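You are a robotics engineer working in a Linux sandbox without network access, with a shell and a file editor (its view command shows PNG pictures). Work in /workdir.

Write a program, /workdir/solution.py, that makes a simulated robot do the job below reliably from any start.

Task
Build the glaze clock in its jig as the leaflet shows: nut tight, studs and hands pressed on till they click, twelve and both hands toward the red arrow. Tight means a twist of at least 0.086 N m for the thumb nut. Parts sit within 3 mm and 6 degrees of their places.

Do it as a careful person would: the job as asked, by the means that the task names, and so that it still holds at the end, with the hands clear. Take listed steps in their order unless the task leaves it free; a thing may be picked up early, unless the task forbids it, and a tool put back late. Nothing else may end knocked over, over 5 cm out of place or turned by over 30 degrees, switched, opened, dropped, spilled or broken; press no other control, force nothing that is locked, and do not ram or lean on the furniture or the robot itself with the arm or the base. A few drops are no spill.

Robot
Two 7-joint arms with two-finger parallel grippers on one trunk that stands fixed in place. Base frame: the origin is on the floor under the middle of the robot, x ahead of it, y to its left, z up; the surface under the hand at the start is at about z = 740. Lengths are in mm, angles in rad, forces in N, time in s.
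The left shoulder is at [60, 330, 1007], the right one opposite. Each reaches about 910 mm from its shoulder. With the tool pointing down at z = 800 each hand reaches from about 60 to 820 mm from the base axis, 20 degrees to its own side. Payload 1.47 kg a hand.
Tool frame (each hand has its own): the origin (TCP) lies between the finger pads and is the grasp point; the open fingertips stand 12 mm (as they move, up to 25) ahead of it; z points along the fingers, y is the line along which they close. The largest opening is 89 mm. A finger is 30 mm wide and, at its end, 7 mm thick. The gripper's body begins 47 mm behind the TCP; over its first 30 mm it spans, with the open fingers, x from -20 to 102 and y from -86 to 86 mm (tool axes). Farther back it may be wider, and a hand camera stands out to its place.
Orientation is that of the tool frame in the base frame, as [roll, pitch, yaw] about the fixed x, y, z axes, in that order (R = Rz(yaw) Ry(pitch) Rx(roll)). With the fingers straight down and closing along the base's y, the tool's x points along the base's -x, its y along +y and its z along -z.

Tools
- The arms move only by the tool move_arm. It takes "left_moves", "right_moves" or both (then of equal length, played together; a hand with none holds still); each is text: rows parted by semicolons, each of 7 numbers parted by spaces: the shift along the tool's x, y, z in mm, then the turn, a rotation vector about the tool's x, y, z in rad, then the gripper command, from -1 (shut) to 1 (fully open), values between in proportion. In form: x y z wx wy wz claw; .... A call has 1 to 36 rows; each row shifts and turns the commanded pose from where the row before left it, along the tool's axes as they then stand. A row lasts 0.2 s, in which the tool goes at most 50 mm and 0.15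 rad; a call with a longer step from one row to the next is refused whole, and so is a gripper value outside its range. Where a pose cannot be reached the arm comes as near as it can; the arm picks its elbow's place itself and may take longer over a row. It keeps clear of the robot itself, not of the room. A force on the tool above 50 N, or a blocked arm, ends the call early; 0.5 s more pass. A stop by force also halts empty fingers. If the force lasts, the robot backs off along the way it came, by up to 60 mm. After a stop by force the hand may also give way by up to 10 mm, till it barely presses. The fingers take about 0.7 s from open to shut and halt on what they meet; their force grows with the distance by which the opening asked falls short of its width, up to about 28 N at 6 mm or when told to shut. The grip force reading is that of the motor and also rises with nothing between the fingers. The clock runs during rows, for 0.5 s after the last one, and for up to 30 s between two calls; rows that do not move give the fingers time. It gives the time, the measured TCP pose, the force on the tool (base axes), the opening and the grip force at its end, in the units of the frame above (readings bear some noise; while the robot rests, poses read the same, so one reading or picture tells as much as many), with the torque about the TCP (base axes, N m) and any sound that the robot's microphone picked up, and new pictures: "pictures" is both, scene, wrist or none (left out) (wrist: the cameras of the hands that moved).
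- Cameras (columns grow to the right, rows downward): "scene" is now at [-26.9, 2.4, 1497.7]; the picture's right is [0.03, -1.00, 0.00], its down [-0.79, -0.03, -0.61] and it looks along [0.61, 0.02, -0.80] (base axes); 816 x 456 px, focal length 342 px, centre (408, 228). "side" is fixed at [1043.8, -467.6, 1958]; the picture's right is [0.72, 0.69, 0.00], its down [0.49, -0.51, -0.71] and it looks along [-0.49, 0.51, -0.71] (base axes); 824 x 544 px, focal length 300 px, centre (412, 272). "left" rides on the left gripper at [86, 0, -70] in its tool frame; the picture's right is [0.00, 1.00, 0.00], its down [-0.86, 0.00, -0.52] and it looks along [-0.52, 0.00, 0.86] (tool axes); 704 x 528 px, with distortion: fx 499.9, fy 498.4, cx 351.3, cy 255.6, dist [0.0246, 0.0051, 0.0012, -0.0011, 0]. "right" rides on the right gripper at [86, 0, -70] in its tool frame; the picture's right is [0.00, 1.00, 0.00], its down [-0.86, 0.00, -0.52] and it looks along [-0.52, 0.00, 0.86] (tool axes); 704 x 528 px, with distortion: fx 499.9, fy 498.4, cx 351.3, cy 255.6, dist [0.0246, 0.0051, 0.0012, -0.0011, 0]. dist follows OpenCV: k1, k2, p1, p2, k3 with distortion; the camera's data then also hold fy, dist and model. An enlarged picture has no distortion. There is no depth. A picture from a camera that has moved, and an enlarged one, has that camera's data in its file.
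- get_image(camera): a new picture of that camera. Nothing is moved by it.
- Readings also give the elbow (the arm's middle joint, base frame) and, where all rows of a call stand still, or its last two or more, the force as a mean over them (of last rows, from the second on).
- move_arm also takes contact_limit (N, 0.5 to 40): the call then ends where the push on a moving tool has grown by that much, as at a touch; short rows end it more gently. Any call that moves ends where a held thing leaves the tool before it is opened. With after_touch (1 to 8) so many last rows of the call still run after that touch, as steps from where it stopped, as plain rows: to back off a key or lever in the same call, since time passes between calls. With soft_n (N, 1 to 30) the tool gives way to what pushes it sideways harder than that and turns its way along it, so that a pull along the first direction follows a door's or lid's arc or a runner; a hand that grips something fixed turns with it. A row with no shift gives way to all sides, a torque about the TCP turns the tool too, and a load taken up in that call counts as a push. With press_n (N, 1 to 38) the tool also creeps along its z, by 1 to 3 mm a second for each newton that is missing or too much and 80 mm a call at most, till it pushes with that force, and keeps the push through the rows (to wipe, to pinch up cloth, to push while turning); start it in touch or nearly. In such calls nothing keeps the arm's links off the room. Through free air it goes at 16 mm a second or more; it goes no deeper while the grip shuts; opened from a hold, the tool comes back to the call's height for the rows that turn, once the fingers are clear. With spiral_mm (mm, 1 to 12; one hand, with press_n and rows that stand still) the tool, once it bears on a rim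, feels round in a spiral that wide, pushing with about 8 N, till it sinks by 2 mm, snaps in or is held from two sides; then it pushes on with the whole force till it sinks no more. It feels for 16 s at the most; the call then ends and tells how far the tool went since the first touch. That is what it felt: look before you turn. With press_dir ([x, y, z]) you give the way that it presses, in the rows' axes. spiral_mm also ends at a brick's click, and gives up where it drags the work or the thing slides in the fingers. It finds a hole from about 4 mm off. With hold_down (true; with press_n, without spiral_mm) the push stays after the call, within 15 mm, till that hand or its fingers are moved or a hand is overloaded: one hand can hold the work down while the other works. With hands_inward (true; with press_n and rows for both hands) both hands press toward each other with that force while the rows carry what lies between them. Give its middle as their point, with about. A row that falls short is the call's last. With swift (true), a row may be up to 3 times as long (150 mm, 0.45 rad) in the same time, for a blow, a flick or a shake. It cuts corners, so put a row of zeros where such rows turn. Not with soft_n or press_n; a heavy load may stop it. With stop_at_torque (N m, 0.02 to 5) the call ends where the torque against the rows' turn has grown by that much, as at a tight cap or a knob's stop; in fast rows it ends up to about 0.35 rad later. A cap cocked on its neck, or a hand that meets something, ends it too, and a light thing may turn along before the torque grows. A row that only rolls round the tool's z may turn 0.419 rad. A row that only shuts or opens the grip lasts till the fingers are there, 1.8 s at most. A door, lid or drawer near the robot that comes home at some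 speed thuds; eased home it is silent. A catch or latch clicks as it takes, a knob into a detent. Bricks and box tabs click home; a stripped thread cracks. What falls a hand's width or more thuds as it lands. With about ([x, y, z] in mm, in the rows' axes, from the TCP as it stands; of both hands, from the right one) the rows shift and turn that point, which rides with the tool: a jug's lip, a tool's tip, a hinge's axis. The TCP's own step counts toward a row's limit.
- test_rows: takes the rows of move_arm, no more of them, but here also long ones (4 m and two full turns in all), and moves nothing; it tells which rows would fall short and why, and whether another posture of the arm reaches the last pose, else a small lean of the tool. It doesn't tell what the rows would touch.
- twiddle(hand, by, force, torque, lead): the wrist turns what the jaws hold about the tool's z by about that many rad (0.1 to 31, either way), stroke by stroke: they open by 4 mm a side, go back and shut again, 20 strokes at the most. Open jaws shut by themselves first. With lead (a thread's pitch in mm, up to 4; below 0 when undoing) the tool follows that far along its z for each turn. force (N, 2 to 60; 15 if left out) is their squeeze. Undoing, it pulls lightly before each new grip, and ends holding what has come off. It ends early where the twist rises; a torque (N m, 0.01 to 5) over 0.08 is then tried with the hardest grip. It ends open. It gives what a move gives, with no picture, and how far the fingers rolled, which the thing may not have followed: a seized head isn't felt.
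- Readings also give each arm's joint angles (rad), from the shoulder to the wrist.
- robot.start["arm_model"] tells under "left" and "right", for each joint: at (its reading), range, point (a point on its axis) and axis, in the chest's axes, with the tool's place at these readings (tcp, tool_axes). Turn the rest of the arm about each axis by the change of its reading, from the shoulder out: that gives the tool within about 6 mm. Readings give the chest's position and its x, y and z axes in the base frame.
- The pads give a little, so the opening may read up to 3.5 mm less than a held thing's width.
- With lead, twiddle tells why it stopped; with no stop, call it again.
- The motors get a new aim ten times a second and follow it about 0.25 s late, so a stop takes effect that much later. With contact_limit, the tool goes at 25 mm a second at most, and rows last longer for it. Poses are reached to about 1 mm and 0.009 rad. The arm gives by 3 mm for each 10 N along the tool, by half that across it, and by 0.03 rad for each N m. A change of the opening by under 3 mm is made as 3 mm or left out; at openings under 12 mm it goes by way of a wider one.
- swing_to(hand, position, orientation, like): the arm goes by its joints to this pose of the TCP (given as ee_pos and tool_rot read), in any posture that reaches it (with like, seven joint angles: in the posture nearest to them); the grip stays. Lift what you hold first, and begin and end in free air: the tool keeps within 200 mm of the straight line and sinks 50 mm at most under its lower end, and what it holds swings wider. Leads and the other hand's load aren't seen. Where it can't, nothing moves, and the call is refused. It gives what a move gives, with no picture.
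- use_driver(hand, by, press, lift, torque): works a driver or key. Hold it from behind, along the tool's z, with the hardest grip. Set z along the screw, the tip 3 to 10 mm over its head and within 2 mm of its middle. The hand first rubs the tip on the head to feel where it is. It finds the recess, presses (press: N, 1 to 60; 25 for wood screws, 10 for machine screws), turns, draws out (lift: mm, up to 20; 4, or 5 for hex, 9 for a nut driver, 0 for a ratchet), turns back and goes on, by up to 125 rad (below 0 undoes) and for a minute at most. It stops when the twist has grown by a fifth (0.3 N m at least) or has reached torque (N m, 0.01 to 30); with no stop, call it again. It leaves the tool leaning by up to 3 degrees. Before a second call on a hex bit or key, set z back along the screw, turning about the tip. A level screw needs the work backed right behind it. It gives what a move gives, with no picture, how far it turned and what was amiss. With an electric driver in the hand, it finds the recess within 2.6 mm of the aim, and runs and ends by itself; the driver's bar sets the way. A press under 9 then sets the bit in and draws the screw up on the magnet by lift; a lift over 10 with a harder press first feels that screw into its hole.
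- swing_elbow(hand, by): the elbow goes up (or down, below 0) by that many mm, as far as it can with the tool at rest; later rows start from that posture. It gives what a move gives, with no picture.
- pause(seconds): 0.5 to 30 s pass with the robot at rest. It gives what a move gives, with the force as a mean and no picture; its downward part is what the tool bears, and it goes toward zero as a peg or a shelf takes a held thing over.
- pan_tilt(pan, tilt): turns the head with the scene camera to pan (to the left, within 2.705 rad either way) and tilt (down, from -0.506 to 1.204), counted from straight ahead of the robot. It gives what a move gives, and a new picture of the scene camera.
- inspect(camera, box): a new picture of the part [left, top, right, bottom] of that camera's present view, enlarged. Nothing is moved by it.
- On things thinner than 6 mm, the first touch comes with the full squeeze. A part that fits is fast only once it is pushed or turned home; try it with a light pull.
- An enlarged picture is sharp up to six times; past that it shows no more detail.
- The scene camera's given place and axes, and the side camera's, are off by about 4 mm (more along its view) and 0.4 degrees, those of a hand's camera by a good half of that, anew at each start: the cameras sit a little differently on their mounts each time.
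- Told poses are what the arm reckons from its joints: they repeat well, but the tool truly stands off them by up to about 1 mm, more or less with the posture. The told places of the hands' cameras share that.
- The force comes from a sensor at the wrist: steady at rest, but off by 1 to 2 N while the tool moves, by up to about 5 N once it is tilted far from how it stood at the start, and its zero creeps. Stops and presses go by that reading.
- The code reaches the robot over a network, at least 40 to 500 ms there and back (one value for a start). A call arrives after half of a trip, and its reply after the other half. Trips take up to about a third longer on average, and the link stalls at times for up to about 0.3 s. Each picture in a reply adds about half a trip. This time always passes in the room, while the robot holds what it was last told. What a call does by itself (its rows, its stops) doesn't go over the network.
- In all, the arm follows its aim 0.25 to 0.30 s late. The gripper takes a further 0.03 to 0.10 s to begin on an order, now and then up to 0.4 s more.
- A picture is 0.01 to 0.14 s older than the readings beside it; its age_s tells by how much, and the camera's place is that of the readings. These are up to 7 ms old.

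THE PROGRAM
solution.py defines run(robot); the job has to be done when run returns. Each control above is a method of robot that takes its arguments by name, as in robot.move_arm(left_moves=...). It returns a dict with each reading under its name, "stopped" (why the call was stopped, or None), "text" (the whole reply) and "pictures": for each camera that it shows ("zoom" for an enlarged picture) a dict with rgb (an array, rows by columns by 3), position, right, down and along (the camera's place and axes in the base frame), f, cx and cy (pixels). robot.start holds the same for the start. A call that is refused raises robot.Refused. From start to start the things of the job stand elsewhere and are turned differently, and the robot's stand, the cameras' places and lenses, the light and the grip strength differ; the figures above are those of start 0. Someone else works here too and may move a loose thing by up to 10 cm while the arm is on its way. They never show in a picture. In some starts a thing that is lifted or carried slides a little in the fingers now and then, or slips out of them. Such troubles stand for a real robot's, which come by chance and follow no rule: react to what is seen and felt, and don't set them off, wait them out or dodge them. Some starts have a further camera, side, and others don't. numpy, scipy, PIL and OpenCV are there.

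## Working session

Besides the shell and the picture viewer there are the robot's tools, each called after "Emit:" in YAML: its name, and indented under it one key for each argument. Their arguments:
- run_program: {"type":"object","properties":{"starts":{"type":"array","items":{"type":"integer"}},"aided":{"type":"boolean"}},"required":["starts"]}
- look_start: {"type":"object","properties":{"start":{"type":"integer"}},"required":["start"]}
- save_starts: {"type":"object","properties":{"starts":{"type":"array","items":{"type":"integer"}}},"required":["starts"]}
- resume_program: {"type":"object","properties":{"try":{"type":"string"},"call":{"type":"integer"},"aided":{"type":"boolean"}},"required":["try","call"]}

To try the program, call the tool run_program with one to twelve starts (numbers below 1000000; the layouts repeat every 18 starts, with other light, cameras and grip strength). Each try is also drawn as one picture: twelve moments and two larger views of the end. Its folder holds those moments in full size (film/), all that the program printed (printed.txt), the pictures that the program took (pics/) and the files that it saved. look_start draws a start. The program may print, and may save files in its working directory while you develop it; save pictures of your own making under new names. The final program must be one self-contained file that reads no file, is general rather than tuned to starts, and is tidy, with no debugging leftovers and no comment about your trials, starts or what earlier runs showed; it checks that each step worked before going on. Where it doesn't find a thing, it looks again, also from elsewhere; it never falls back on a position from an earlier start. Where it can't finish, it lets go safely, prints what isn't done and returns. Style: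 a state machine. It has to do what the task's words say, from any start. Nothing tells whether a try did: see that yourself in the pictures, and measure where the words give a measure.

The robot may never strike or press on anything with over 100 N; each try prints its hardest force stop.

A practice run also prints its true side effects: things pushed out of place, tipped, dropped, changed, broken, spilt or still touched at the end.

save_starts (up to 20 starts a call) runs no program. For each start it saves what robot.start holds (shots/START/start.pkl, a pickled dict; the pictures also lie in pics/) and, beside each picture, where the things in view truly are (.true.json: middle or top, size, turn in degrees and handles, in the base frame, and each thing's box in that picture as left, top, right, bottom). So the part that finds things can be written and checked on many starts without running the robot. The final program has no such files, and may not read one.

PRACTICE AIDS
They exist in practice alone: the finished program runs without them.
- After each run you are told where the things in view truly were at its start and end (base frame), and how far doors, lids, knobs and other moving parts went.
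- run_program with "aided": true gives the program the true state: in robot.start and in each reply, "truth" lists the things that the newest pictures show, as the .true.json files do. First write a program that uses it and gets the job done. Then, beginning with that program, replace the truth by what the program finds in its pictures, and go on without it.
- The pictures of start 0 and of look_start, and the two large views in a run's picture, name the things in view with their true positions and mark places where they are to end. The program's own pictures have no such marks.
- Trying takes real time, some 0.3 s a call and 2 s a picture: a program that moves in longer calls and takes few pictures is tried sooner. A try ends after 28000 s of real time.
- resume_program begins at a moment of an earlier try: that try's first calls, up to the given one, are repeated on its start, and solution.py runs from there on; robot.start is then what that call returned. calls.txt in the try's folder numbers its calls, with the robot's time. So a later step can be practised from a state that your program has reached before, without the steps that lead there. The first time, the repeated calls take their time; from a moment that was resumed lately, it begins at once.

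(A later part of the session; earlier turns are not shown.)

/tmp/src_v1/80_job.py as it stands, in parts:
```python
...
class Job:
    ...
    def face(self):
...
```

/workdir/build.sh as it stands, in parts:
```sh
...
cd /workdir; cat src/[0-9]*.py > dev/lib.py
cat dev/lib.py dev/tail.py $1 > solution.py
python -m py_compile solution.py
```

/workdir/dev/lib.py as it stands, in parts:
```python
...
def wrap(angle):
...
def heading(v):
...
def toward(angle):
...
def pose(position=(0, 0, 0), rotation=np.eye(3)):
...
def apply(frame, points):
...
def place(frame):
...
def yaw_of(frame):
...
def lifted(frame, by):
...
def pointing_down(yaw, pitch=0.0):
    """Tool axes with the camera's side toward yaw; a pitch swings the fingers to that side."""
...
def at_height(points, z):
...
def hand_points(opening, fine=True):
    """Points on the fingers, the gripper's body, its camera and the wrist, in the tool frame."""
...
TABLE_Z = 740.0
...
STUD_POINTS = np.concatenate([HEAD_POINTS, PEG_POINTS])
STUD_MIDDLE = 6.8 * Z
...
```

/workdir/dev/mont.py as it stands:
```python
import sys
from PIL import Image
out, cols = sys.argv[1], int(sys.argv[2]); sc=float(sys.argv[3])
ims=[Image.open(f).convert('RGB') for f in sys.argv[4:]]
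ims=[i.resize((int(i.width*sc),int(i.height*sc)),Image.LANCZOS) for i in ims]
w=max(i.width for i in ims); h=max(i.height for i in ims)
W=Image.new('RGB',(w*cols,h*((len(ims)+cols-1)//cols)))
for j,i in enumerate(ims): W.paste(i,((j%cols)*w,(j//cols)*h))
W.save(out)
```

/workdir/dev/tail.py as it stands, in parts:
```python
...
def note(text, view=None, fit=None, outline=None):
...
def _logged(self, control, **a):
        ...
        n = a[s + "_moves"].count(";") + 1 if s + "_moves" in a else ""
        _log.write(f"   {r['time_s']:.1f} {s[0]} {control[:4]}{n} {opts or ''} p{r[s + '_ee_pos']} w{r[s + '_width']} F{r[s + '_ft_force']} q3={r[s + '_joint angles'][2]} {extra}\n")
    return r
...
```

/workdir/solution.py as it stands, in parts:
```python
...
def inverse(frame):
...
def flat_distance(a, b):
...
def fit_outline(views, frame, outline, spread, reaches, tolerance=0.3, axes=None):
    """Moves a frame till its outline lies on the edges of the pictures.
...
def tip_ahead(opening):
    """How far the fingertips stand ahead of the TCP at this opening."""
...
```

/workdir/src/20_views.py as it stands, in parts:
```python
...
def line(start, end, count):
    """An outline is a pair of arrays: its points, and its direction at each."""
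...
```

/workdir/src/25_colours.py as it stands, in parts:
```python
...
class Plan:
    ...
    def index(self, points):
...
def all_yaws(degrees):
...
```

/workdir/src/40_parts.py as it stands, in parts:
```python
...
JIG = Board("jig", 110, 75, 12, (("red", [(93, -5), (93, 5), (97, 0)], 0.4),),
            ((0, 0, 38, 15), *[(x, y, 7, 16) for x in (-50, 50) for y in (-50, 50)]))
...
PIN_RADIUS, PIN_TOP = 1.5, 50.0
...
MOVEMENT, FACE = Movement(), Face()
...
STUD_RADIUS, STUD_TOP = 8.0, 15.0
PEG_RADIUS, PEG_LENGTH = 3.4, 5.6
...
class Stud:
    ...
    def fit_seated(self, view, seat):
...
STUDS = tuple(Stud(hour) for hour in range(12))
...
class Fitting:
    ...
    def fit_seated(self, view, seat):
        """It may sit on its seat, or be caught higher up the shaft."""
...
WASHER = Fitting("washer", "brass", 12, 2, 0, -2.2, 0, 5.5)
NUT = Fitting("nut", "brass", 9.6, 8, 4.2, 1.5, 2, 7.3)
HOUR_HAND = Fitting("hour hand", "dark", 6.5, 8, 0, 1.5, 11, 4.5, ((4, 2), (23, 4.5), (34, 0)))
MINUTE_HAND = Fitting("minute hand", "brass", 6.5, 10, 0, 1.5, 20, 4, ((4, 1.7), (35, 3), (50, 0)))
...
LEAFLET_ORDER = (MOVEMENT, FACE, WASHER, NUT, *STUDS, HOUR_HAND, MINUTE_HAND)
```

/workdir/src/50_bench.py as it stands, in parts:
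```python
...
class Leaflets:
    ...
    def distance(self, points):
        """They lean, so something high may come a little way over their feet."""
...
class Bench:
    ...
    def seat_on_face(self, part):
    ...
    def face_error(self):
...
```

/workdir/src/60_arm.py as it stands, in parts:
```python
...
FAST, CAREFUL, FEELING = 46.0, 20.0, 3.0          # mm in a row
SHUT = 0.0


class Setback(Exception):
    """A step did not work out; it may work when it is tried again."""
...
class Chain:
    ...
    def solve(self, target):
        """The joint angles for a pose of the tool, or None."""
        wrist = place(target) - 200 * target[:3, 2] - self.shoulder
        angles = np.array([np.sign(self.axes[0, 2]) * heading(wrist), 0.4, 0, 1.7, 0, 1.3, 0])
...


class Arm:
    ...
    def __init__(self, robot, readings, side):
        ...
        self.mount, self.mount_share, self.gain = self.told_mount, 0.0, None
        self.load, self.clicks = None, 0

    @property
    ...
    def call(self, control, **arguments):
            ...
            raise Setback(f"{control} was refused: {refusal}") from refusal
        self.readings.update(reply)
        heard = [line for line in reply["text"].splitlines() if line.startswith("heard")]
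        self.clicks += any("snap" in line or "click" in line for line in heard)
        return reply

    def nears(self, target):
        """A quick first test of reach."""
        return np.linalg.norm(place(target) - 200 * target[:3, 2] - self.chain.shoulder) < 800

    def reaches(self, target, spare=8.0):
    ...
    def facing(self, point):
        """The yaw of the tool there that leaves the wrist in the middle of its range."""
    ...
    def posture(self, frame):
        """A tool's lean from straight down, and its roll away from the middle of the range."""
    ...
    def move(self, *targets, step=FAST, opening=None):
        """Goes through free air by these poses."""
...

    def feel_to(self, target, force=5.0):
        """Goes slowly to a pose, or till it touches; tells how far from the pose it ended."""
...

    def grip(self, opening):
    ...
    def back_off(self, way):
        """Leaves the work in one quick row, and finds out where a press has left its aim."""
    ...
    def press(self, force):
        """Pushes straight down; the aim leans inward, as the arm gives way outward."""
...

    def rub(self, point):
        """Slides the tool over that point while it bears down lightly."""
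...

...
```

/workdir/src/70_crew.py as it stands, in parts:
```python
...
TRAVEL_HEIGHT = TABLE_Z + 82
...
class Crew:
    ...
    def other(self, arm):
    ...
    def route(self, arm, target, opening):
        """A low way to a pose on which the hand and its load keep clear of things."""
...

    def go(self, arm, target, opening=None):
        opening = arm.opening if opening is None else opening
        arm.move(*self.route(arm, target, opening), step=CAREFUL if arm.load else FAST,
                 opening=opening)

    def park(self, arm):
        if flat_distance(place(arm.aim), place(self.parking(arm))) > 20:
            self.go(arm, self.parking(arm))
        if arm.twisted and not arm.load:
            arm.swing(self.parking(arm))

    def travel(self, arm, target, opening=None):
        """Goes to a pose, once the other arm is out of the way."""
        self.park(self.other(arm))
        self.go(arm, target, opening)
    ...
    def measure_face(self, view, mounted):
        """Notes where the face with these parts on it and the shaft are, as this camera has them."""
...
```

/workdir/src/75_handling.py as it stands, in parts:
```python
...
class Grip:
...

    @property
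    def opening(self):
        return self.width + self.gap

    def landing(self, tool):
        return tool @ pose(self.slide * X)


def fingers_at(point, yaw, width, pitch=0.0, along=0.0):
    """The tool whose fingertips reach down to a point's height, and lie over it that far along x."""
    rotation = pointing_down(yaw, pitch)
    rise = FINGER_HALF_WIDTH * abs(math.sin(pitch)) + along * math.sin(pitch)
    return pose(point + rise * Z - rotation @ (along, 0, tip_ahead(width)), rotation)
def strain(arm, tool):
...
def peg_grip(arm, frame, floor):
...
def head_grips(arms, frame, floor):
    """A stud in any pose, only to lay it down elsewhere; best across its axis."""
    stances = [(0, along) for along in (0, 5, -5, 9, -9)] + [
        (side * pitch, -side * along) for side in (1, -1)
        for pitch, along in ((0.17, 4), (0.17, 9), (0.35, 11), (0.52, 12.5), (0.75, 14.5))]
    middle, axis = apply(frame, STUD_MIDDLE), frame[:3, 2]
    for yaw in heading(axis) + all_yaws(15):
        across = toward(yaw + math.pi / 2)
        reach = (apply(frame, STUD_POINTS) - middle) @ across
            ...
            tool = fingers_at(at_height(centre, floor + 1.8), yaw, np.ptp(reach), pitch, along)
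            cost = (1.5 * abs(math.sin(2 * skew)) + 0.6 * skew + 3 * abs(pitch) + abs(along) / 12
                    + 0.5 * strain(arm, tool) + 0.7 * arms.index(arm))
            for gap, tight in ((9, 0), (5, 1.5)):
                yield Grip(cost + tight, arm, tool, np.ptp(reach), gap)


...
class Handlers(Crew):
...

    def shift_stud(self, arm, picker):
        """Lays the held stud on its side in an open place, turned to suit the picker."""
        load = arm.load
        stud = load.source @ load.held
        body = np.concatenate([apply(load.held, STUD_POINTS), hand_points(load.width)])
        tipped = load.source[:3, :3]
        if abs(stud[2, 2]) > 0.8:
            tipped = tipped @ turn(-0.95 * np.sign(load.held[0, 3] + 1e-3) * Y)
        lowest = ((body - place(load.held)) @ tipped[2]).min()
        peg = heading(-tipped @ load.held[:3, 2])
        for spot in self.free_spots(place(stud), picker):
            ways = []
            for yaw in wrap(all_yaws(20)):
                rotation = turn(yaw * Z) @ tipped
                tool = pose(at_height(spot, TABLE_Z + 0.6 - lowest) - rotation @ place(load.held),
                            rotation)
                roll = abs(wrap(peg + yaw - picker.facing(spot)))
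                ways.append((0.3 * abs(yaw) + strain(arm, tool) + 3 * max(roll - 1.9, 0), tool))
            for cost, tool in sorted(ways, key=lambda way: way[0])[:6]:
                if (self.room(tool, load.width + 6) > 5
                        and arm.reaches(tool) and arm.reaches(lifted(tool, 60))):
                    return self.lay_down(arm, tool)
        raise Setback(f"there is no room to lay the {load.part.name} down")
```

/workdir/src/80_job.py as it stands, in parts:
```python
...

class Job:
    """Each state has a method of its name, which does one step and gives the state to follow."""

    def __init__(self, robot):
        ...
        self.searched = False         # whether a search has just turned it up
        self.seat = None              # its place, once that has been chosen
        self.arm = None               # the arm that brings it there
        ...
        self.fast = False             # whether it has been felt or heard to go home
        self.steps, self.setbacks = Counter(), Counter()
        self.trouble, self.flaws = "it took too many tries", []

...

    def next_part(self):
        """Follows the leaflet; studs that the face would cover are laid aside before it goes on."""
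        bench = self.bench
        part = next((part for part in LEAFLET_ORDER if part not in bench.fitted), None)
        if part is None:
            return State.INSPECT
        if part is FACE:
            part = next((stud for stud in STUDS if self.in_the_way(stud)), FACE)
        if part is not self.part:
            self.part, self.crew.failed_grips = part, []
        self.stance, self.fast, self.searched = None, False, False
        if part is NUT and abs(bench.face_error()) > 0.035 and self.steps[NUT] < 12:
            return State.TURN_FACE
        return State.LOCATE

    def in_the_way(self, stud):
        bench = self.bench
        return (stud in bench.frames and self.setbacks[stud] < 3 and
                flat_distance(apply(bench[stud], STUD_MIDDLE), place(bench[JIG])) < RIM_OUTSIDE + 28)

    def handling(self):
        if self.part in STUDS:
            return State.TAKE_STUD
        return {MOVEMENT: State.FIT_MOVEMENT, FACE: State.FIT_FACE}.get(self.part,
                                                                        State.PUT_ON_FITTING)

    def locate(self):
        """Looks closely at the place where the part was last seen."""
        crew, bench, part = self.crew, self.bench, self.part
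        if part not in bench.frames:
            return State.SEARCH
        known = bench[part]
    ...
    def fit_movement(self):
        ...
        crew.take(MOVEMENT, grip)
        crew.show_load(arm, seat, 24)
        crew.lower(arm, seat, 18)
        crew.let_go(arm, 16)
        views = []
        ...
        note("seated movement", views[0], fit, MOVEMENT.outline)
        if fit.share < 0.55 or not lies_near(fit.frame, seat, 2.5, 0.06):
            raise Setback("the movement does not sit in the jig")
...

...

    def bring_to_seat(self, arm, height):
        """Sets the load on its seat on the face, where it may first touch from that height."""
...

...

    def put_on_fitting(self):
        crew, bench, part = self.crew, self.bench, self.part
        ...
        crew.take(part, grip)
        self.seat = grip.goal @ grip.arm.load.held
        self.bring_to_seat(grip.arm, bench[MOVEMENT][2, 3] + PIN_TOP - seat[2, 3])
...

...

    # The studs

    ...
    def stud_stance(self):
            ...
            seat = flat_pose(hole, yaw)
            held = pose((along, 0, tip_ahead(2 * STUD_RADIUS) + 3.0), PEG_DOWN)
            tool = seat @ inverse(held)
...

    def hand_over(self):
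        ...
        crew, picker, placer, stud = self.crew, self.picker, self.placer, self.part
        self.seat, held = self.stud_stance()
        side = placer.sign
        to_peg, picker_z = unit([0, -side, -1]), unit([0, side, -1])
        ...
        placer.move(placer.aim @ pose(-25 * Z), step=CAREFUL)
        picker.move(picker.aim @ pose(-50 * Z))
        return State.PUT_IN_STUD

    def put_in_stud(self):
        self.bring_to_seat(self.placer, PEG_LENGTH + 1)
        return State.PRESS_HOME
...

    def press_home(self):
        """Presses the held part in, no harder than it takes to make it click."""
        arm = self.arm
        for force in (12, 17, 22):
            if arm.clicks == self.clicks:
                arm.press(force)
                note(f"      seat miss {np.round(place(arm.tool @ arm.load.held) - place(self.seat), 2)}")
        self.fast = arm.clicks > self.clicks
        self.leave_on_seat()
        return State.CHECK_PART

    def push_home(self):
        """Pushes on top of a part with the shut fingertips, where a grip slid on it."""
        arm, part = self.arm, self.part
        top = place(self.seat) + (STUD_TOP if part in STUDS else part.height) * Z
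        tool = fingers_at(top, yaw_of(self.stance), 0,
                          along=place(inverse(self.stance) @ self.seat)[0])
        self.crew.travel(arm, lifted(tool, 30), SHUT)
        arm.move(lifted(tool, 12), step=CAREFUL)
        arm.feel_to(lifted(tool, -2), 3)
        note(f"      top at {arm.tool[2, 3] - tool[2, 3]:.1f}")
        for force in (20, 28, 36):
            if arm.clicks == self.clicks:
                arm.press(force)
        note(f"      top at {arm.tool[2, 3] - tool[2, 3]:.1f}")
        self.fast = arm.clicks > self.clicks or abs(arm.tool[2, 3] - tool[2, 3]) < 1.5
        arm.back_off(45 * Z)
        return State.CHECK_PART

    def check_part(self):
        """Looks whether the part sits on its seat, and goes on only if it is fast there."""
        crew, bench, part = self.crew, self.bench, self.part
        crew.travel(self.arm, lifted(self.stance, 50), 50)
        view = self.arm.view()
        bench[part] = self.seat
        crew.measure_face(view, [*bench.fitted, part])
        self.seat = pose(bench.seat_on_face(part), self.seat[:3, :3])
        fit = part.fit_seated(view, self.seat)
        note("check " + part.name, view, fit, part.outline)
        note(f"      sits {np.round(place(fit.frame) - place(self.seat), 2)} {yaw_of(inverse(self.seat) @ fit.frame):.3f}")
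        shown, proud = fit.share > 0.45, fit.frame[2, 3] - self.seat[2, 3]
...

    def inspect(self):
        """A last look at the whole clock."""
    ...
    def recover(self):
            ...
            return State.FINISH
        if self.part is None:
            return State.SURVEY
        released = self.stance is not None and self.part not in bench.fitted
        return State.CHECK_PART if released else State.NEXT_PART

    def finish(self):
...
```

View /tmp/m.png

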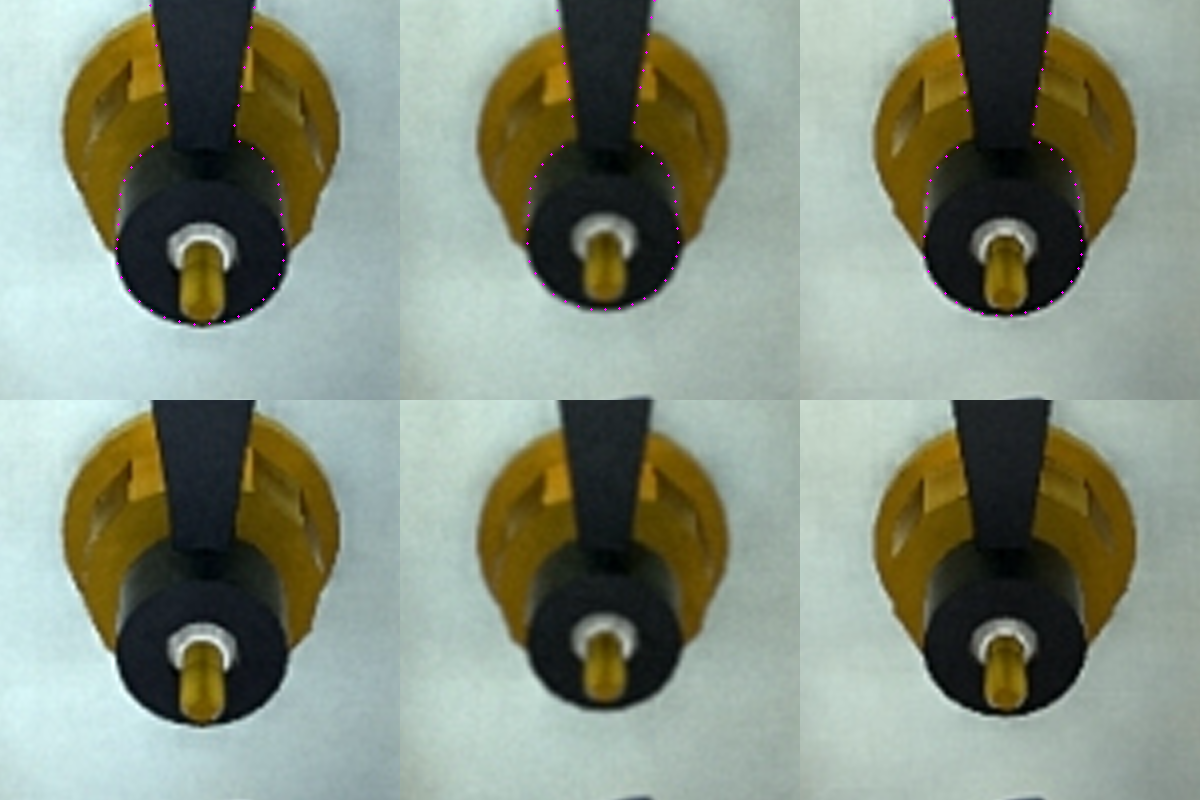

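```bash
cd /workdir && cp -r src /tmp/src_009 && python - <<'E'
import re
def sub(path, old, new, count=1):
    s=open(path).read()
    assert s.count(old)>=1, (path, old)
    assert count!=1 or s.count(old)==1, (path, old, s.count(old))
    open(path,'w').write(s.replace(old,new))
A='src/60_arm.py'
sub(A,'''        self.load, self.clicks = None, 0
''','''        self.load = None
        self.clicked = False          # whether a part has been heard to go home
        self.pops = []                # where the hand was when one was heard to come loose
''')
sub(A,'''    @property
    def twisted(self):
        """Whether the elbow has wandered far from straight up."""
        return abs(self.readings[self.side + "_joint angles"][2]) > 0.6
''','''    @property
    def twisted(self):
        """Whether the upper arm has wound far round itself."""
        return abs(self.readings[self.side + "_joint angles"][2]) > 0.6

    @property
    def elbow_aside(self):
        """How far the elbow has wandered from straight over the line to the wrist."""
        wrist = apply(self.tool, -WRIST_LENGTH * Z)
        elbow = self.readings[self.side + "_elbow"] - self.chain.shoulder
        return abs(elbow @ toward(self.facing(wrist) + math.pi / 2))
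''')
sub(A,'''        self.readings.update(reply)
        heard = [line for line in reply["text"].splitlines() if line.startswith("heard")]
        self.clicks += any("snap" in line or "click" in line for line in heard)
        return reply
''','''        heard = " ".join(line for line in reply["text"].splitlines() if line.startswith("heard"))
        self.clicked |= "snap" in heard or "click" in heard
        if "pop" in heard:
            self.pops.append(place(self.tool))
        self.readings.update(reply)
        if "leant on" in reply["text"]:
            reply["stopped"] = "stopped, as it leant on something"
        return reply
''')
sub(A,'place(target) - 200 * target[:3, 2] - self.shoulder','apply(target, -WRIST_LENGTH * Z) - self.shoulder')
sub(A,'np.linalg.norm(place(target) - 200 * target[:3, 2] - self.chain.shoulder) < 800','np.linalg.norm(apply(target, -WRIST_LENGTH * Z) - self.chain.shoulder) < 800')
sub(A,'SHUT = 0.0\n','SHUT = 0.0\nWRIST_LENGTH = 200.0\n')
sub(A,'''    def feel_to(self''','''    def raise_elbow(self):
        self.call("swing_elbow", hand=self.side, by=400)

    def feel_to(self''')
C='src/70_crew.py'
sub(C,'''    def go(self, arm, target, opening=None):
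        opening = arm.opening if opening is None else opening
        arm.move(*self.route(arm, target, opening), step=CAREFUL if arm.load else FAST,
                 opening=opening)
''','''    def go(self, arm, target, opening=None):
        """Near the leaflets the elbow is raised first, which keeps the wrist away from them."""
        opening = arm.opening if opening is None else opening
        stops, step = self.route(arm, target, opening), CAREFUL if arm.load else FAST
        leaflets = self.bench.leaflets
        if leaflets and leaflets.distance(at_height(place(target), TABLE_Z)) < 150:
            high = stops[:-1] if len(stops) > 1 and target[2, 3] < TRAVEL_HEIGHT else stops
            arm.move(*high, step=step, opening=opening)
            stops = stops[len(high):]
            if arm.elbow_aside > 70:
                arm.raise_elbow()
        if stops:
            arm.move(*stops, step=step, opening=opening)
''')
H='src/75_handling.py'
sub(H,'''    """A stud in any pose, only to lay it down elsewhere; best across its axis."""
''','''    """A stud in any pose, only to lay it down elsewhere; best across its axis.

    One that stands on its dome is best held at the edge that the tool can be tipped over.
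    """
''')
sub(H,'''    middle, axis = apply(frame, STUD_MIDDLE), frame[:3, 2]
    for yaw in heading(axis) + all_yaws(15):''','''    middle, axis = apply(frame, STUD_MIDDLE), frame[:3, 2]
    on_dome = axis[2] < -0.5
    for yaw in heading(axis) + all_yaws(15):''')
sub(H,'''            cost = (1.5 * abs(math.sin(2 * skew)) + 0.6 * skew + 3 * abs(pitch) + abs(along) / 12
                    + 0.5 * strain(arm, tool) + 0.7 * arms.index(arm))
''','''            cost = (1.5 * abs(math.sin(2 * skew)) + 0.6 * skew + 3 * abs(pitch)
                    + (abs(along + 9) / 4 - 3 * axis @ toward(yaw) if on_dome else abs(along) / 12)
                    + 0.5 * strain(arm, tool) + 0.7 * arms.index(arm))
''')
s=open(H).read()
i=s.index('    def shift_stud')
s=s[:i]+'''    def shift_stud(self, arm, picker):
        """Lays the held stud on its side in an open place, turned to suit the picker."""
        load = arm.load
        stud = apply(load.held, STUD_POINTS)
        body = np.concatenate([stud, hand_points(load.width)])

        def awkwardness(pitch):
            up = pointing_down(0, pitch)[2]
            drop = (stud @ up).min() - (body @ up).min()
            return 4 * max(abs(up @ load.held[:3, 2]) - 0.2, 0) + drop / 5 + 0.7 * abs(pitch)

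        pitch = min(np.arange(-0.52, 0.95, 0.13), key=awkwardness)
        lowest = ((body - place(load.held)) @ pointing_down(0, pitch)[2]).min()
        for spot in self.free_spots(apply(load.source, place(load.held)), picker):
            ways = []
            for yaw in wrap(all_yaws(20)):
                rotation = pointing_down(yaw_of(load.source) + yaw, pitch)
                tool = pose(at_height(spot, TABLE_Z + 0.6 - lowest) - rotation @ place(load.held),
                            rotation)
                again = peg_grip(picker, tool @ load.held, TABLE_Z)
                ways.append((0.3 * abs(yaw) + strain(arm, tool)
                             + 3 * max(abs(picker.posture(again.tool)[1]) - 1.9, 0), tool, again))
            for _, tool, again in sorted(ways, key=lambda way: way[0])[:8]:
                if (min(self.room(tool, load.width + 6), self.room(again.tool, 24)) > 5
                        and arm.reaches(tool) and arm.reaches(lifted(tool, 60))):
                    return self.lay_down(arm, tool)
        raise Setback(f"there is no room to lay the {load.part.name} down")

'''
open(H,'w').write(s)
E
grep -n "def distance" -A6 src/50_bench.py; grep -n "def index" -A8 src/25_colours.py; cat src/20_views.py | sed -n 95,217p
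```

```text
23:    def distance(self, points):
24-        """They lean, so something high may come a little way over their feet."""
25-        lean = np.clip((points[..., 2] - TABLE_Z) / 2.3, 0, 30)
26-        outside = np.maximum(points[..., 0] - self.plan.points[-1, 0, 0], 0)
27-        return lean - self.depth[self.plan.index(points)] - outside
28-
29-
89:    def index(self, points):
90-        cells = np.rint((np.asarray(points)[..., :2] - self.low[:2]) / self.cell).astype(int)
91-        cells = np.clip(cells, 0, np.array(self.seen.shape) - 1)
92-        return cells[..., 0], cells[..., 1]
93-
94-    def layer(self, name):
95-        """How much each cell looks like a paint, like bare table, or dark."""
96-        if name == "table":
97-            return self.tones.bare_table() * self.seen
def line(start, end, count):
    """An outline is a pair of arrays: its points, and its direction at each."""
    start, end = np.array(start, float), np.array(end, float)
    return np.linspace(start, end, count), np.tile(unit(end - start), (count, 1))


def circle(centre, radius, count=24):
    return ring(radius, count, centre), np.cross(Z, ring(1, count))


def joined(outlines):
    return tuple(np.concatenate(part) for part in zip(*outlines))


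def chosen(outline, keep):
    return outline[0][keep], outline[1][keep]


def hull_outline(eye, points, spacing):
    """The silhouette of the convex hull of these points, in even steps."""
    sight = unit(points.mean(0) - eye)
    across = unit(np.cross(sight, Z if abs(sight[2]) < 0.9 else X))
    local = (points - eye) @ np.c_[across, np.cross(sight, across), sight]
    flat = local[:, :2] / local[:, 2:] * local[:, 2].mean()
    order = cv2.convexHull(np.float32(flat), returnPoints=False)[:, 0]
    order = np.append(order, order[0])
    run = np.r_[0, np.cumsum(np.linalg.norm(np.diff(flat[order], axis=0), axis=1))]
    stops = np.arange(spacing / 2, run[-1], spacing)

    def at(distances):
        return np.stack([np.interp(distances, run, points[order, i]) for i in range(3)], 1)

    return at(stops), unit(at(stops + 0.2) - at(stops - 0.2))


def behind(points, eye, radius, low, high):
    """Which points an upright cylinder about the origin hides from the eye."""
    steps = np.linspace(0.3, 2 * radius + high - low, 24)[:, None]
    probes = points[:, None] + unit(eye - points)[:, None] * steps
    return np.any((np.hypot(probes[..., 0], probes[..., 1]) < radius)
                  & (probes[..., 2] > low) & (probes[..., 2] < high), 1)


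def outline_pixels(view, frame, outline):
    """Where an outline falls in the picture, and the unit normals to it there."""
    points, directions = outline
    pixels = view.project(apply(frame, points))
    along = unit(view.project(apply(frame, points + 0.05 * directions)) - pixels)
    return pixels, np.c_[along[:, 1], -along[:, 0]]


def find_edges(view, pixels, normals, reach):
    """Offsets along the normals to the nearest strong change of colour, and its strength."""
    step = 0.5
    offsets = np.arange(-reach - 1.5, reach + 1.6, step)
    profile = view.sample(pixels[:, None] + offsets[None, :, None] * normals[:, None])
    change = np.linalg.norm(profile[:, 4:] - profile[:, :-4], axis=2)
    offsets = offsets[2:-2]
    peak = (change[:, 1:-1] >= change[:, :-2]) & (change[:, 1:-1] > change[:, 2:])
    merit = np.sqrt(change[:, 1:-1]) * peak * np.exp(-0.5 * (offsets[1:-1] / reach) ** 2)
    best, rows = merit.argmax(1) + 1, np.arange(len(pixels))
    before, top, after = change[rows, best - 1], change[rows, best], change[rows, best + 1]
    fine = 0.5 * (before - after) / np.minimum(before - 2 * top + after, -1e-6)
    return offsets[best] + step * np.clip(fine, -1, 1), top * (merit.max(1) > 0)


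@dataclass
class Fit:
    frame: np.ndarray
    share: float          # the part of the outline in view that lies on edges
    seen: int             # the number of outline points in view


def nudged(frame, change, axes):
    return pose(place(frame) + axes @ change[:3], turn(axes @ change[3:]) @ frame[:3, :3])


def edge_equations(view, frame, outline, reach, free, axes):
    """For each outline point in view: mm to its edge, their rates of change, trust, pixel size."""
    outline = outline(apply(inverse(frame), place(view.camera)))
    pixels, normals = outline_pixels(view, frame, outline)
    keep = view.shows(pixels)
    if keep.sum() < 3:
        return np.zeros(0), np.zeros((0, len(free))), np.zeros(0), np.zeros(0)
    points, pixels, normals = outline[0][keep], pixels[keep], normals[keep]
    scale = view.scale(apply(frame, points.mean(0)))
    offsets, strength = find_edges(view, pixels, normals, max(reach * scale, 1.5))
    slopes = [np.sum(normals * (view.project(apply(nudged(frame, step, axes), points)) - pixels), 1)
              for step in 1e-4 * np.eye(6)[free]]
    return (offsets / scale, np.stack(slopes, 1) / (1e-4 * scale),
            np.clip((strength - 3) / 10, 0, 1), np.full(len(points), 1 / scale))


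def fit_outline(views, frame, outline, spread, reaches, tolerance=0.3, axes=None):
    """Moves a frame till its outline lies on the edges of the pictures.

    outline(eye) gives the outline in the frame's own axes, spread the doubt about its three
    shifts and three turns along these or other axes (0 fixes one), and reaches how far to
    search in each round.
    """
    axes = frame[:3, :3] if axes is None else axes
    spread = np.array(spread, float)
    free = np.flatnonzero(spread > 0)
    prior = 1 / spread[free] ** 2
    total = np.zeros(6)
    fit = Fit(frame, 0.0, 0)
    for reach in reaches:
        offsets, slopes, trust, pixel = joined(
            [edge_equations(view, fit.frame, outline, reach, free, axes) for view in views])
        if len(offsets) < 8:
            return Fit(frame, 0.0, len(offsets))
        noise = np.maximum(0.25 * reach, 0.5 * pixel)
        change = np.zeros(len(free))
        for width in (4.0, 2.5, 1.5, 1.0, 1.0):
            miss = (offsets - slopes @ change) / (width * noise)
            weight = trust / (1 + miss ** 2) ** 2 / noise ** 2 * min(1.0, 40 / len(offsets))
            change = np.linalg.solve(slopes.T @ (slopes * weight[:, None]) + np.diag(prior),
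                                     slopes.T @ (weight * offsets) - prior * total[free])
        total[free] += change
        close = np.abs(offsets - slopes @ change) < np.maximum(tolerance, pixel)
        fit = Fit(nudged(frame, total, axes), float(np.mean(close & (trust > 0.3))), len(offsets))
    return fit
```

```bash
cd /workdir && grep -n -A3 "FIT_MOVEMENT\|seated_movement" runs/009_start3[67]/log.txt | grep -v "move[0-9]" | cut -c1-200 | head -20; python dev/mont.py /tmp/m.png 2 0.8 runs/009_start36/n003_board.jpg runs/009_start36/n*held_movement.jpg runs/009_start36/n*seated_movement.jpg runs/009_start37/n*held_movement.jpg
```

```text
runs/009_start36/log.txt:55:== FIT_MOVEMENT movement
runs/009_start36/log.txt-56-      grip cost 0.1 -> 0.1 room 12.1 left slide 0.0 width 8.0 gap 16 lean 0.00 roll -0.12
runs/009_start36/log.txt-58-n005_take_movement share 0.81/113 at [547.5 110.7 740.3]
--
runs/009_start36/log.txt:77:n007_seated_movement share 0.83/213 at [616.   -1.7 752.2]
runs/009_start36/log.txt-78-!! the movement does not sit in the jig
runs/009_start36/log.txt-79-== RECOVER movement
--
runs/009_start36/log.txt:91:== FIT_MOVEMENT movement
runs/009_start36/log.txt-92-      grip cost 0.0 -> 0.2 room 4.3 left slide 0.0 width 8.0 gap 16 lean 0.00 roll 0.01
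runs/009_start36/log.txt-94-n009_take_movement share 0.68/114 at [616.5  -2.  752.5]
--
runs/009_start36/log.txt:110:n011_seated_movement share 0.83/213 at [615.7  -2.  752.6]
runs/009_start36/log.txt-111-!! the movement does not sit in the jig
runs/009_start36/log.txt-112-== RECOVER movement
--
runs/009_start36/log.txt:125:== FIT_MOVEMENT movement
runs/009_start36/log.txt-126-      grip cost 0.0 -> 4.3 room 4.1 left slide 0.0 width 8.0 gap 16 lean 0.00 roll 0.02
runs/009_start36/log.txt-127-      grip cost 0.2 -> 0.5 room 4.1 left slide 0.0 width 8.0 gap 16 lean 0.00 roll 0.54
--
```

View /tmp/m.png

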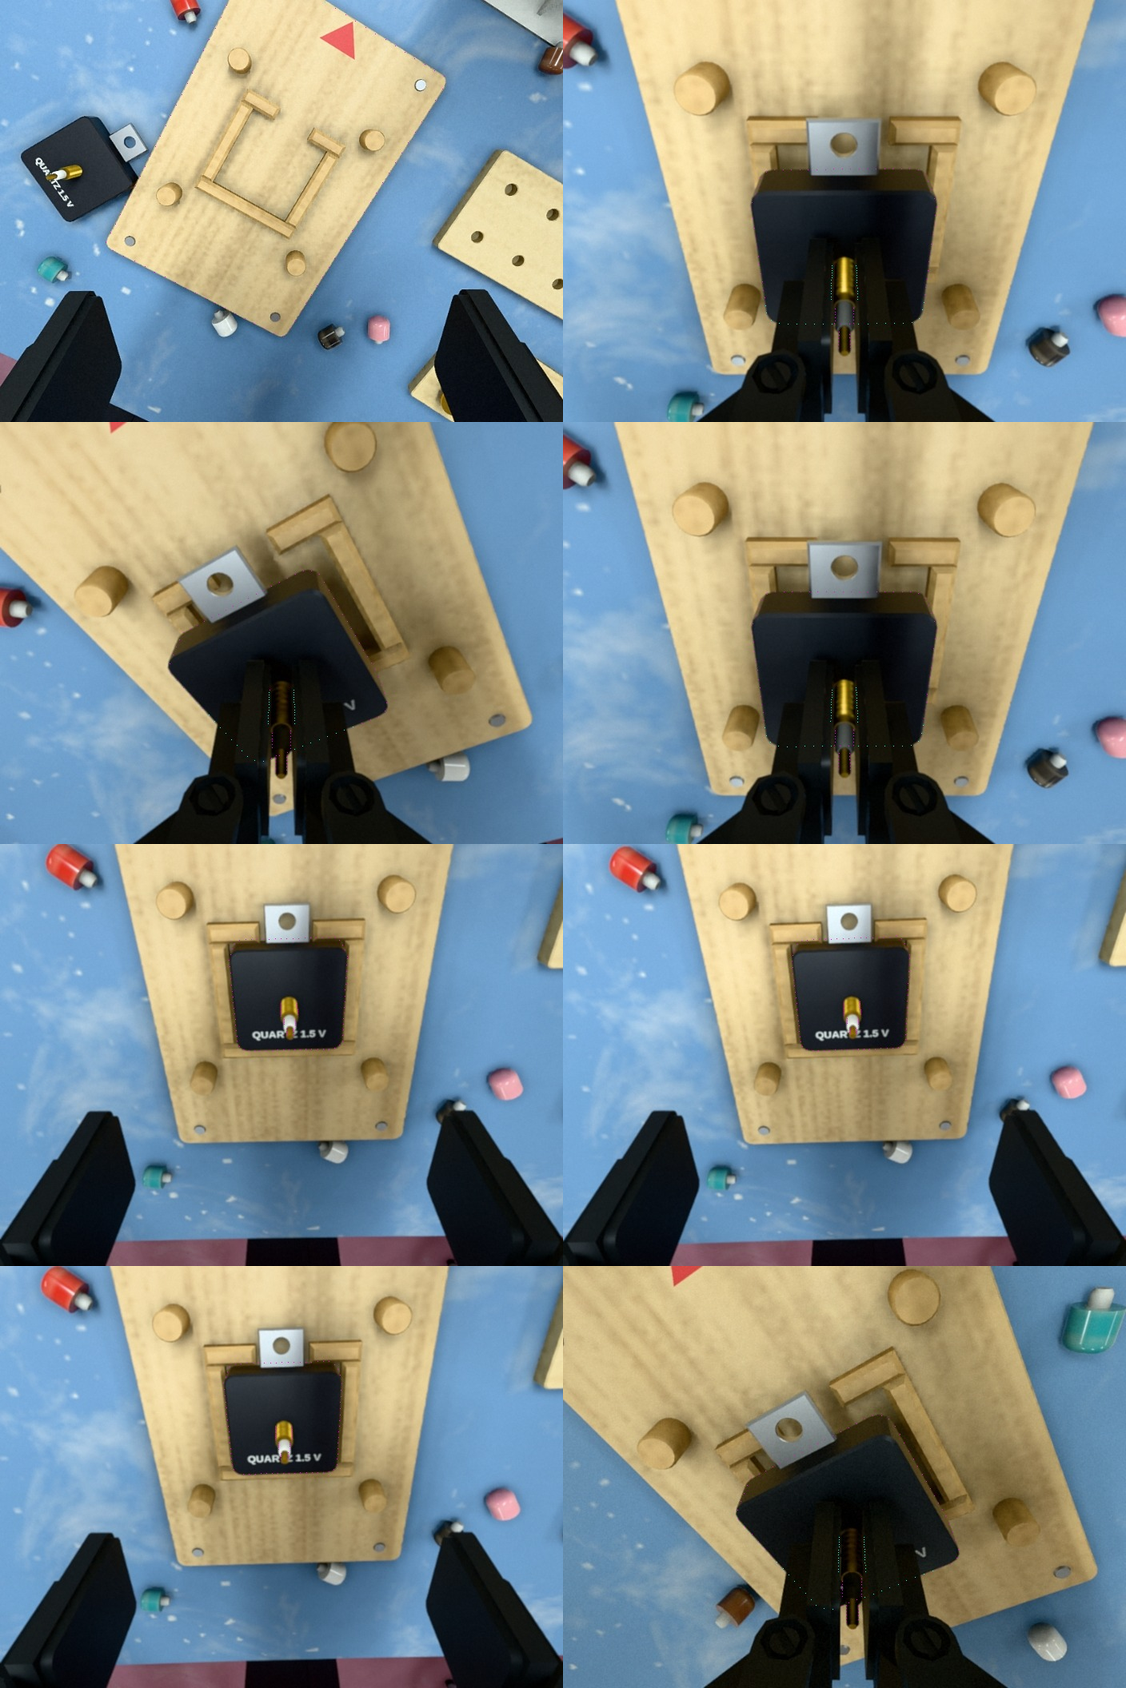

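```bash
cd /workdir && cat > dev/ed.py <<'E'
def sub(path, old, new, count=1):
    s=open(path).read()
    assert s.count(old)>=1, (path, old)
    assert count!=1 or s.count(old)==1, (path, old, s.count(old))
    open(path,'w').write(s.replace(old,new))
def between(path, start, end, new):
    s=open(path).read()
    i=s.index(start); j=s.index(end,i+1) if end else len(s)
    open(path,'w').write(s[:i]+new+s[j:])
A='src/60_arm.py'; C='src/70_crew.py'; H='src/75_handling.py'; J='src/80_job.py'; P='src/40_parts.py'; B='src/50_bench.py'
E
python - <<'E'
import sys; sys.path.insert(0,'dev')
from ed import *
sub(J,'''class Job:
''','''@dataclass
class Placing:
    """How a part is put in its place on the face."""
    arm: Arm
    seat: np.ndarray
    stance: np.ndarray = None     # the tool's pose as it let go of the part
    fast: bool = False            # whether the part has been felt or heard to go home


class Job:
''')
between(J,'        self.seat = None              # its place','        self.steps, self','''        self.placing = None           # how it is put in its place, once that has been chosen
        self.placed = {}              # the placings of the parts that have been let go there
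''')
between(J,'    def next_part(self):','    def in_the_way','''    def next_part(self):
        """Follows the leaflet; studs that the face would cover are laid aside before it goes on."""
        bench = self.bench
        self.heed_pops()
        part = next((part for part in LEAFLET_ORDER if part not in bench.fitted), None)
        if part is None:
            return State.INSPECT
        if part is FACE:
            part = next((stud for stud in STUDS if self.in_the_way(stud)), FACE)
        if part is not self.part:
            self.part, self.crew.failed_grips = part, []
        self.placing, self.searched = self.placed.get(part), False
        if self.placing:
            return State.CHECK_PART
        if part is NUT and abs(bench.face_error()) > 0.035 and self.steps[NUT] < 12:
            return State.TURN_FACE
        return State.LOCATE

    def heed_pops(self):
        """Where a pop was heard, the parts that had clicked home no longer count as fast."""
        bench = self.bench
        for arm in self.crew.arms:
            for spot, part in product(arm.pops, (*STUDS, HOUR_HAND, MINUTE_HAND)):
                covered = part is HOUR_HAND and MINUTE_HAND in self.placed
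                if (part in bench.fitted and not covered
                        and flat_distance(spot, place(bench[part])) < 50):
                    self.placed[part].fast = False
                    bench.fitted.remove(part)
            arm.pops.clear()

''')
sub(J,'''        crew.show_load(arm, seat, 24)
        crew.lower(arm, seat, 18)
''','''        jig = fit_outline([crew.show_load(arm, seat, 24)], seat, JIG.outline, [2, 2, 0, 0, 0, 0],
                          [4, 2, 1, 0.5], 0.5)
        note(f"      jig change {np.round(place(jig.frame) - place(seat), 2)} share {jig.share:.2f}/{jig.seen}")
        if jig.share > 0.6:
            seat = bench[JIG] = jig.frame
        crew.lower(arm, seat, 18)
''')
sub(J,'''        if fit.share < 0.55 or not lies_near(fit.frame, seat, 2.5, 0.06):''','''        note(f"      off {np.round(place(inverse(seat) @ fit.frame), 2)} {yaw_of(inverse(seat) @ fit.frame):.3f}")
        if fit.share < 0.55 or not lies_near(fit.frame, seat, 3.8, 0.07):''')
between(J,'    def bring_to_seat','    def put_on_fitting','''    def bring_to_seat(self, height):
        """Sets the load on its seat on the face, where it may first touch from that height."""
        crew, bench, placing = self.crew, self.bench, self.placing
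        crew.measure_face(crew.show_load(placing.arm, placing.seat, height + 12), bench.fitted)
        placing.seat = pose(bench.seat_on_face(self.part), placing.seat[:3, :3])
        placing.arm.clicked = False
        crew.lower(placing.arm, placing.seat, height + 3)

    def leave_on_seat(self, fast):
        """Between studs the fingers open only just enough to come free."""
        placing = self.placed[self.part] = self.placing
        placing.stance, placing.fast = placing.arm.aim, fast
        self.crew.let_go(placing.arm, 3.2 if self.part in STUDS else 10.0)

''')
between(J,'        self.seat = grip.goal @ grip.arm.load.held','    # The studs','''        self.placing = Placing(grip.arm, grip.goal @ grip.arm.load.held)
        self.bring_to_seat(bench[MOVEMENT][2, 3] + PIN_TOP - seat[2, 3])
        if part.blade:
            return State.PRESS_HOME
        if part is NUT:
            grip.arm.press(4)
        self.leave_on_seat(fast=part is WASHER)
        return State.TIGHTEN_NUT if part is NUT else State.CHECK_PART

    def tighten_nut(self):
        """Runs the nut down, two turns at a time, till the twist tells that it is tight."""
        crew, placing = self.crew, self.placing
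        middle = place(placing.seat)
        ways = [(arm, fingers_at(middle + 3 * Z, arm.facing(middle), 2 * NUT.radius))
                for arm in (placing.arm, crew.other(placing.arm))]
        arm, tool = next((way for way in ways if way[0].reaches(way[1], 30)), ways[0])
        placing.arm, placing.stance = arm, tool
        crew.travel(arm, lifted(tool, 35), 2 * NUT.radius + 10)
        for _ in range(7):
            if arm.feel_to(pose(place(tool), arm.aim[:3, :3])) > 3:
                raise Setback("the fingers met something beside the nut")
            reply = arm.call("twiddle", hand=arm.side, by=2 * math.tau, force=15, torque=NUT_TORQUE,
                             lead=NUT_PITCH)
            arm.aim, arm.opening = arm.tool, arm.width
            if "rose to the torque" in reply["text"]:
                placing.fast = True
                arm.back_off(45 * Z)
                return State.CHECK_PART
        raise Setback("the nut does not come tight")

''')
sub(J,'tip_ahead(2 * STUD_RADIUS) + 3.0','tip_ahead(2 * STUD_RADIUS) + 4.5')
sub(J,'''        self.seat, held = self.stud_stance()
''','''        seat, held = self.stud_stance()
''')
sub(J,'''        picker.move(picker.aim @ pose(-50 * Z))
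''','''        picker.move(picker.aim @ pose(-50 * Z))
        self.placing = Placing(placer, seat)
''')
sub(J,'self.bring_to_seat(self.placer, PEG_LENGTH + 1)','self.bring_to_seat(PEG_LENGTH + 1)')
between(J,'    def press_home','    def inspect','''    def press_home(self):
        """Presses the held part in, no harder than it takes to make it click."""
        arm = self.placing.arm
        arm.press_till_click((12, 17, 22))
        note(f"      seat miss {np.round(place(arm.tool @ arm.load.held) - place(self.placing.seat), 2)}")
        self.leave_on_seat(fast=arm.clicked)
        return State.CHECK_PART

    def push_home(self):
        """Pushes on top of a part with the fingertips; on the hour hand they straddle the pin."""
        arm, part, placing = self.placer, self.part, self.placing
        top = place(placing.seat) + (STUD_TOP if part in STUDS else part.height) * Z
        opening = 6.0 if part is HOUR_HAND else SHUT
        tool = min((fingers_at(top, yaw_of(placing.stance) + flip, opening) for flip in (0, math.pi)),
                   key=lambda tool: strain(arm, tool))
        self.crew.travel(arm, lifted(tool, 30), opening)
        arm.move(lifted(tool, 12), step=CAREFUL)
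        arm.clicked = False
        arm.feel_to(lifted(tool, -2), 3)
        note(f"      top at {arm.tool[2, 3] - tool[2, 3]:.1f}")
        arm.press_till_click((20, 26, 32))
        note(f"      top at {arm.tool[2, 3] - tool[2, 3]:.1f}")
        placing.fast = arm.clicked or abs(arm.tool[2, 3] - tool[2, 3]) < 1.5
        arm.back_off(45 * Z)
        return State.CHECK_PART

    def check_part(self):
        """Looks whether the part sits on its seat, and goes on only if it is fast there."""
        crew, bench, part, placing = self.crew, self.bench, self.part, self.placing
        crew.travel(placing.arm, lifted(placing.stance, 50), 50)
        view = placing.arm.view()
        bench[part] = placing.seat
        crew.measure_face(view, [*bench.fitted, part])
        seat = placing.seat = pose(bench.seat_on_face(part), placing.seat[:3, :3])
        fit = part.fit_seated(view, seat)
        note("check " + part.name, view, fit, part.outline)
        note(f"      sits {np.round(place(fit.frame) - place(seat), 2)} {yaw_of(inverse(seat) @ fit.frame):.3f}")
        shown, proud = fit.share > 0.45, fit.frame[2, 3] - seat[2, 3]
        if placing.fast and not (shown and proud > (2.5 if part in (WASHER, NUT) else part.caught)):
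            bench[part] = seat
            bench.fitted.append(part)
            return State.NEXT_PART
        placing.fast = False
        if shown and part is not WASHER and proud < part.caught + 1:
            return State.TIGHTEN_NUT if part is NUT else State.PUSH_HOME
        bench[part] = fit.frame if shown else seat
        del self.placed[part]
        raise Setback(f"the {part.name} does not sit in its place")

''')
sub(J,'''        if self.part is None:
            return State.SURVEY
        released = self.stance is not None and self.part not in bench.fitted
        return State.CHECK_PART if released else State.NEXT_PART
''','''        return State.SURVEY if self.part is None else State.NEXT_PART
''')
sub(A,'''    def rub(self''','''    def press_till_click(self, forces):
        """Presses harder and harder till it clicks, and then eases off."""
        for force in forces:
            if not self.clicked:
                self.press(force)
        self.press(3)

    def rub(self''')
sub('dev/tail.py','''q3={r[s + '_joint angles'][2]} {extra}''','''q3={r[s + '_joint angles'][2]} e{self.elbow_aside:.0f} {extra}''')
E
./build.sh && python dev/names.py solution.py | head; grep -n "self\.seat\b\|self\.stance\|self\.fast\|self\.arm\b\|clicks" src/*.py
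```

```text
unused local x in hull
unused local y in hull
unused local tip in hand_points
unused local inner in hand_points
unused local across in hand_points
unused local near in spot_studs
unused local yaw in between
unused local way in rub
unused local readings in __init__
unused local height in route
src/60_arm.py:234:        """Presses harder and harder till it clicks, and then eases off."""
```

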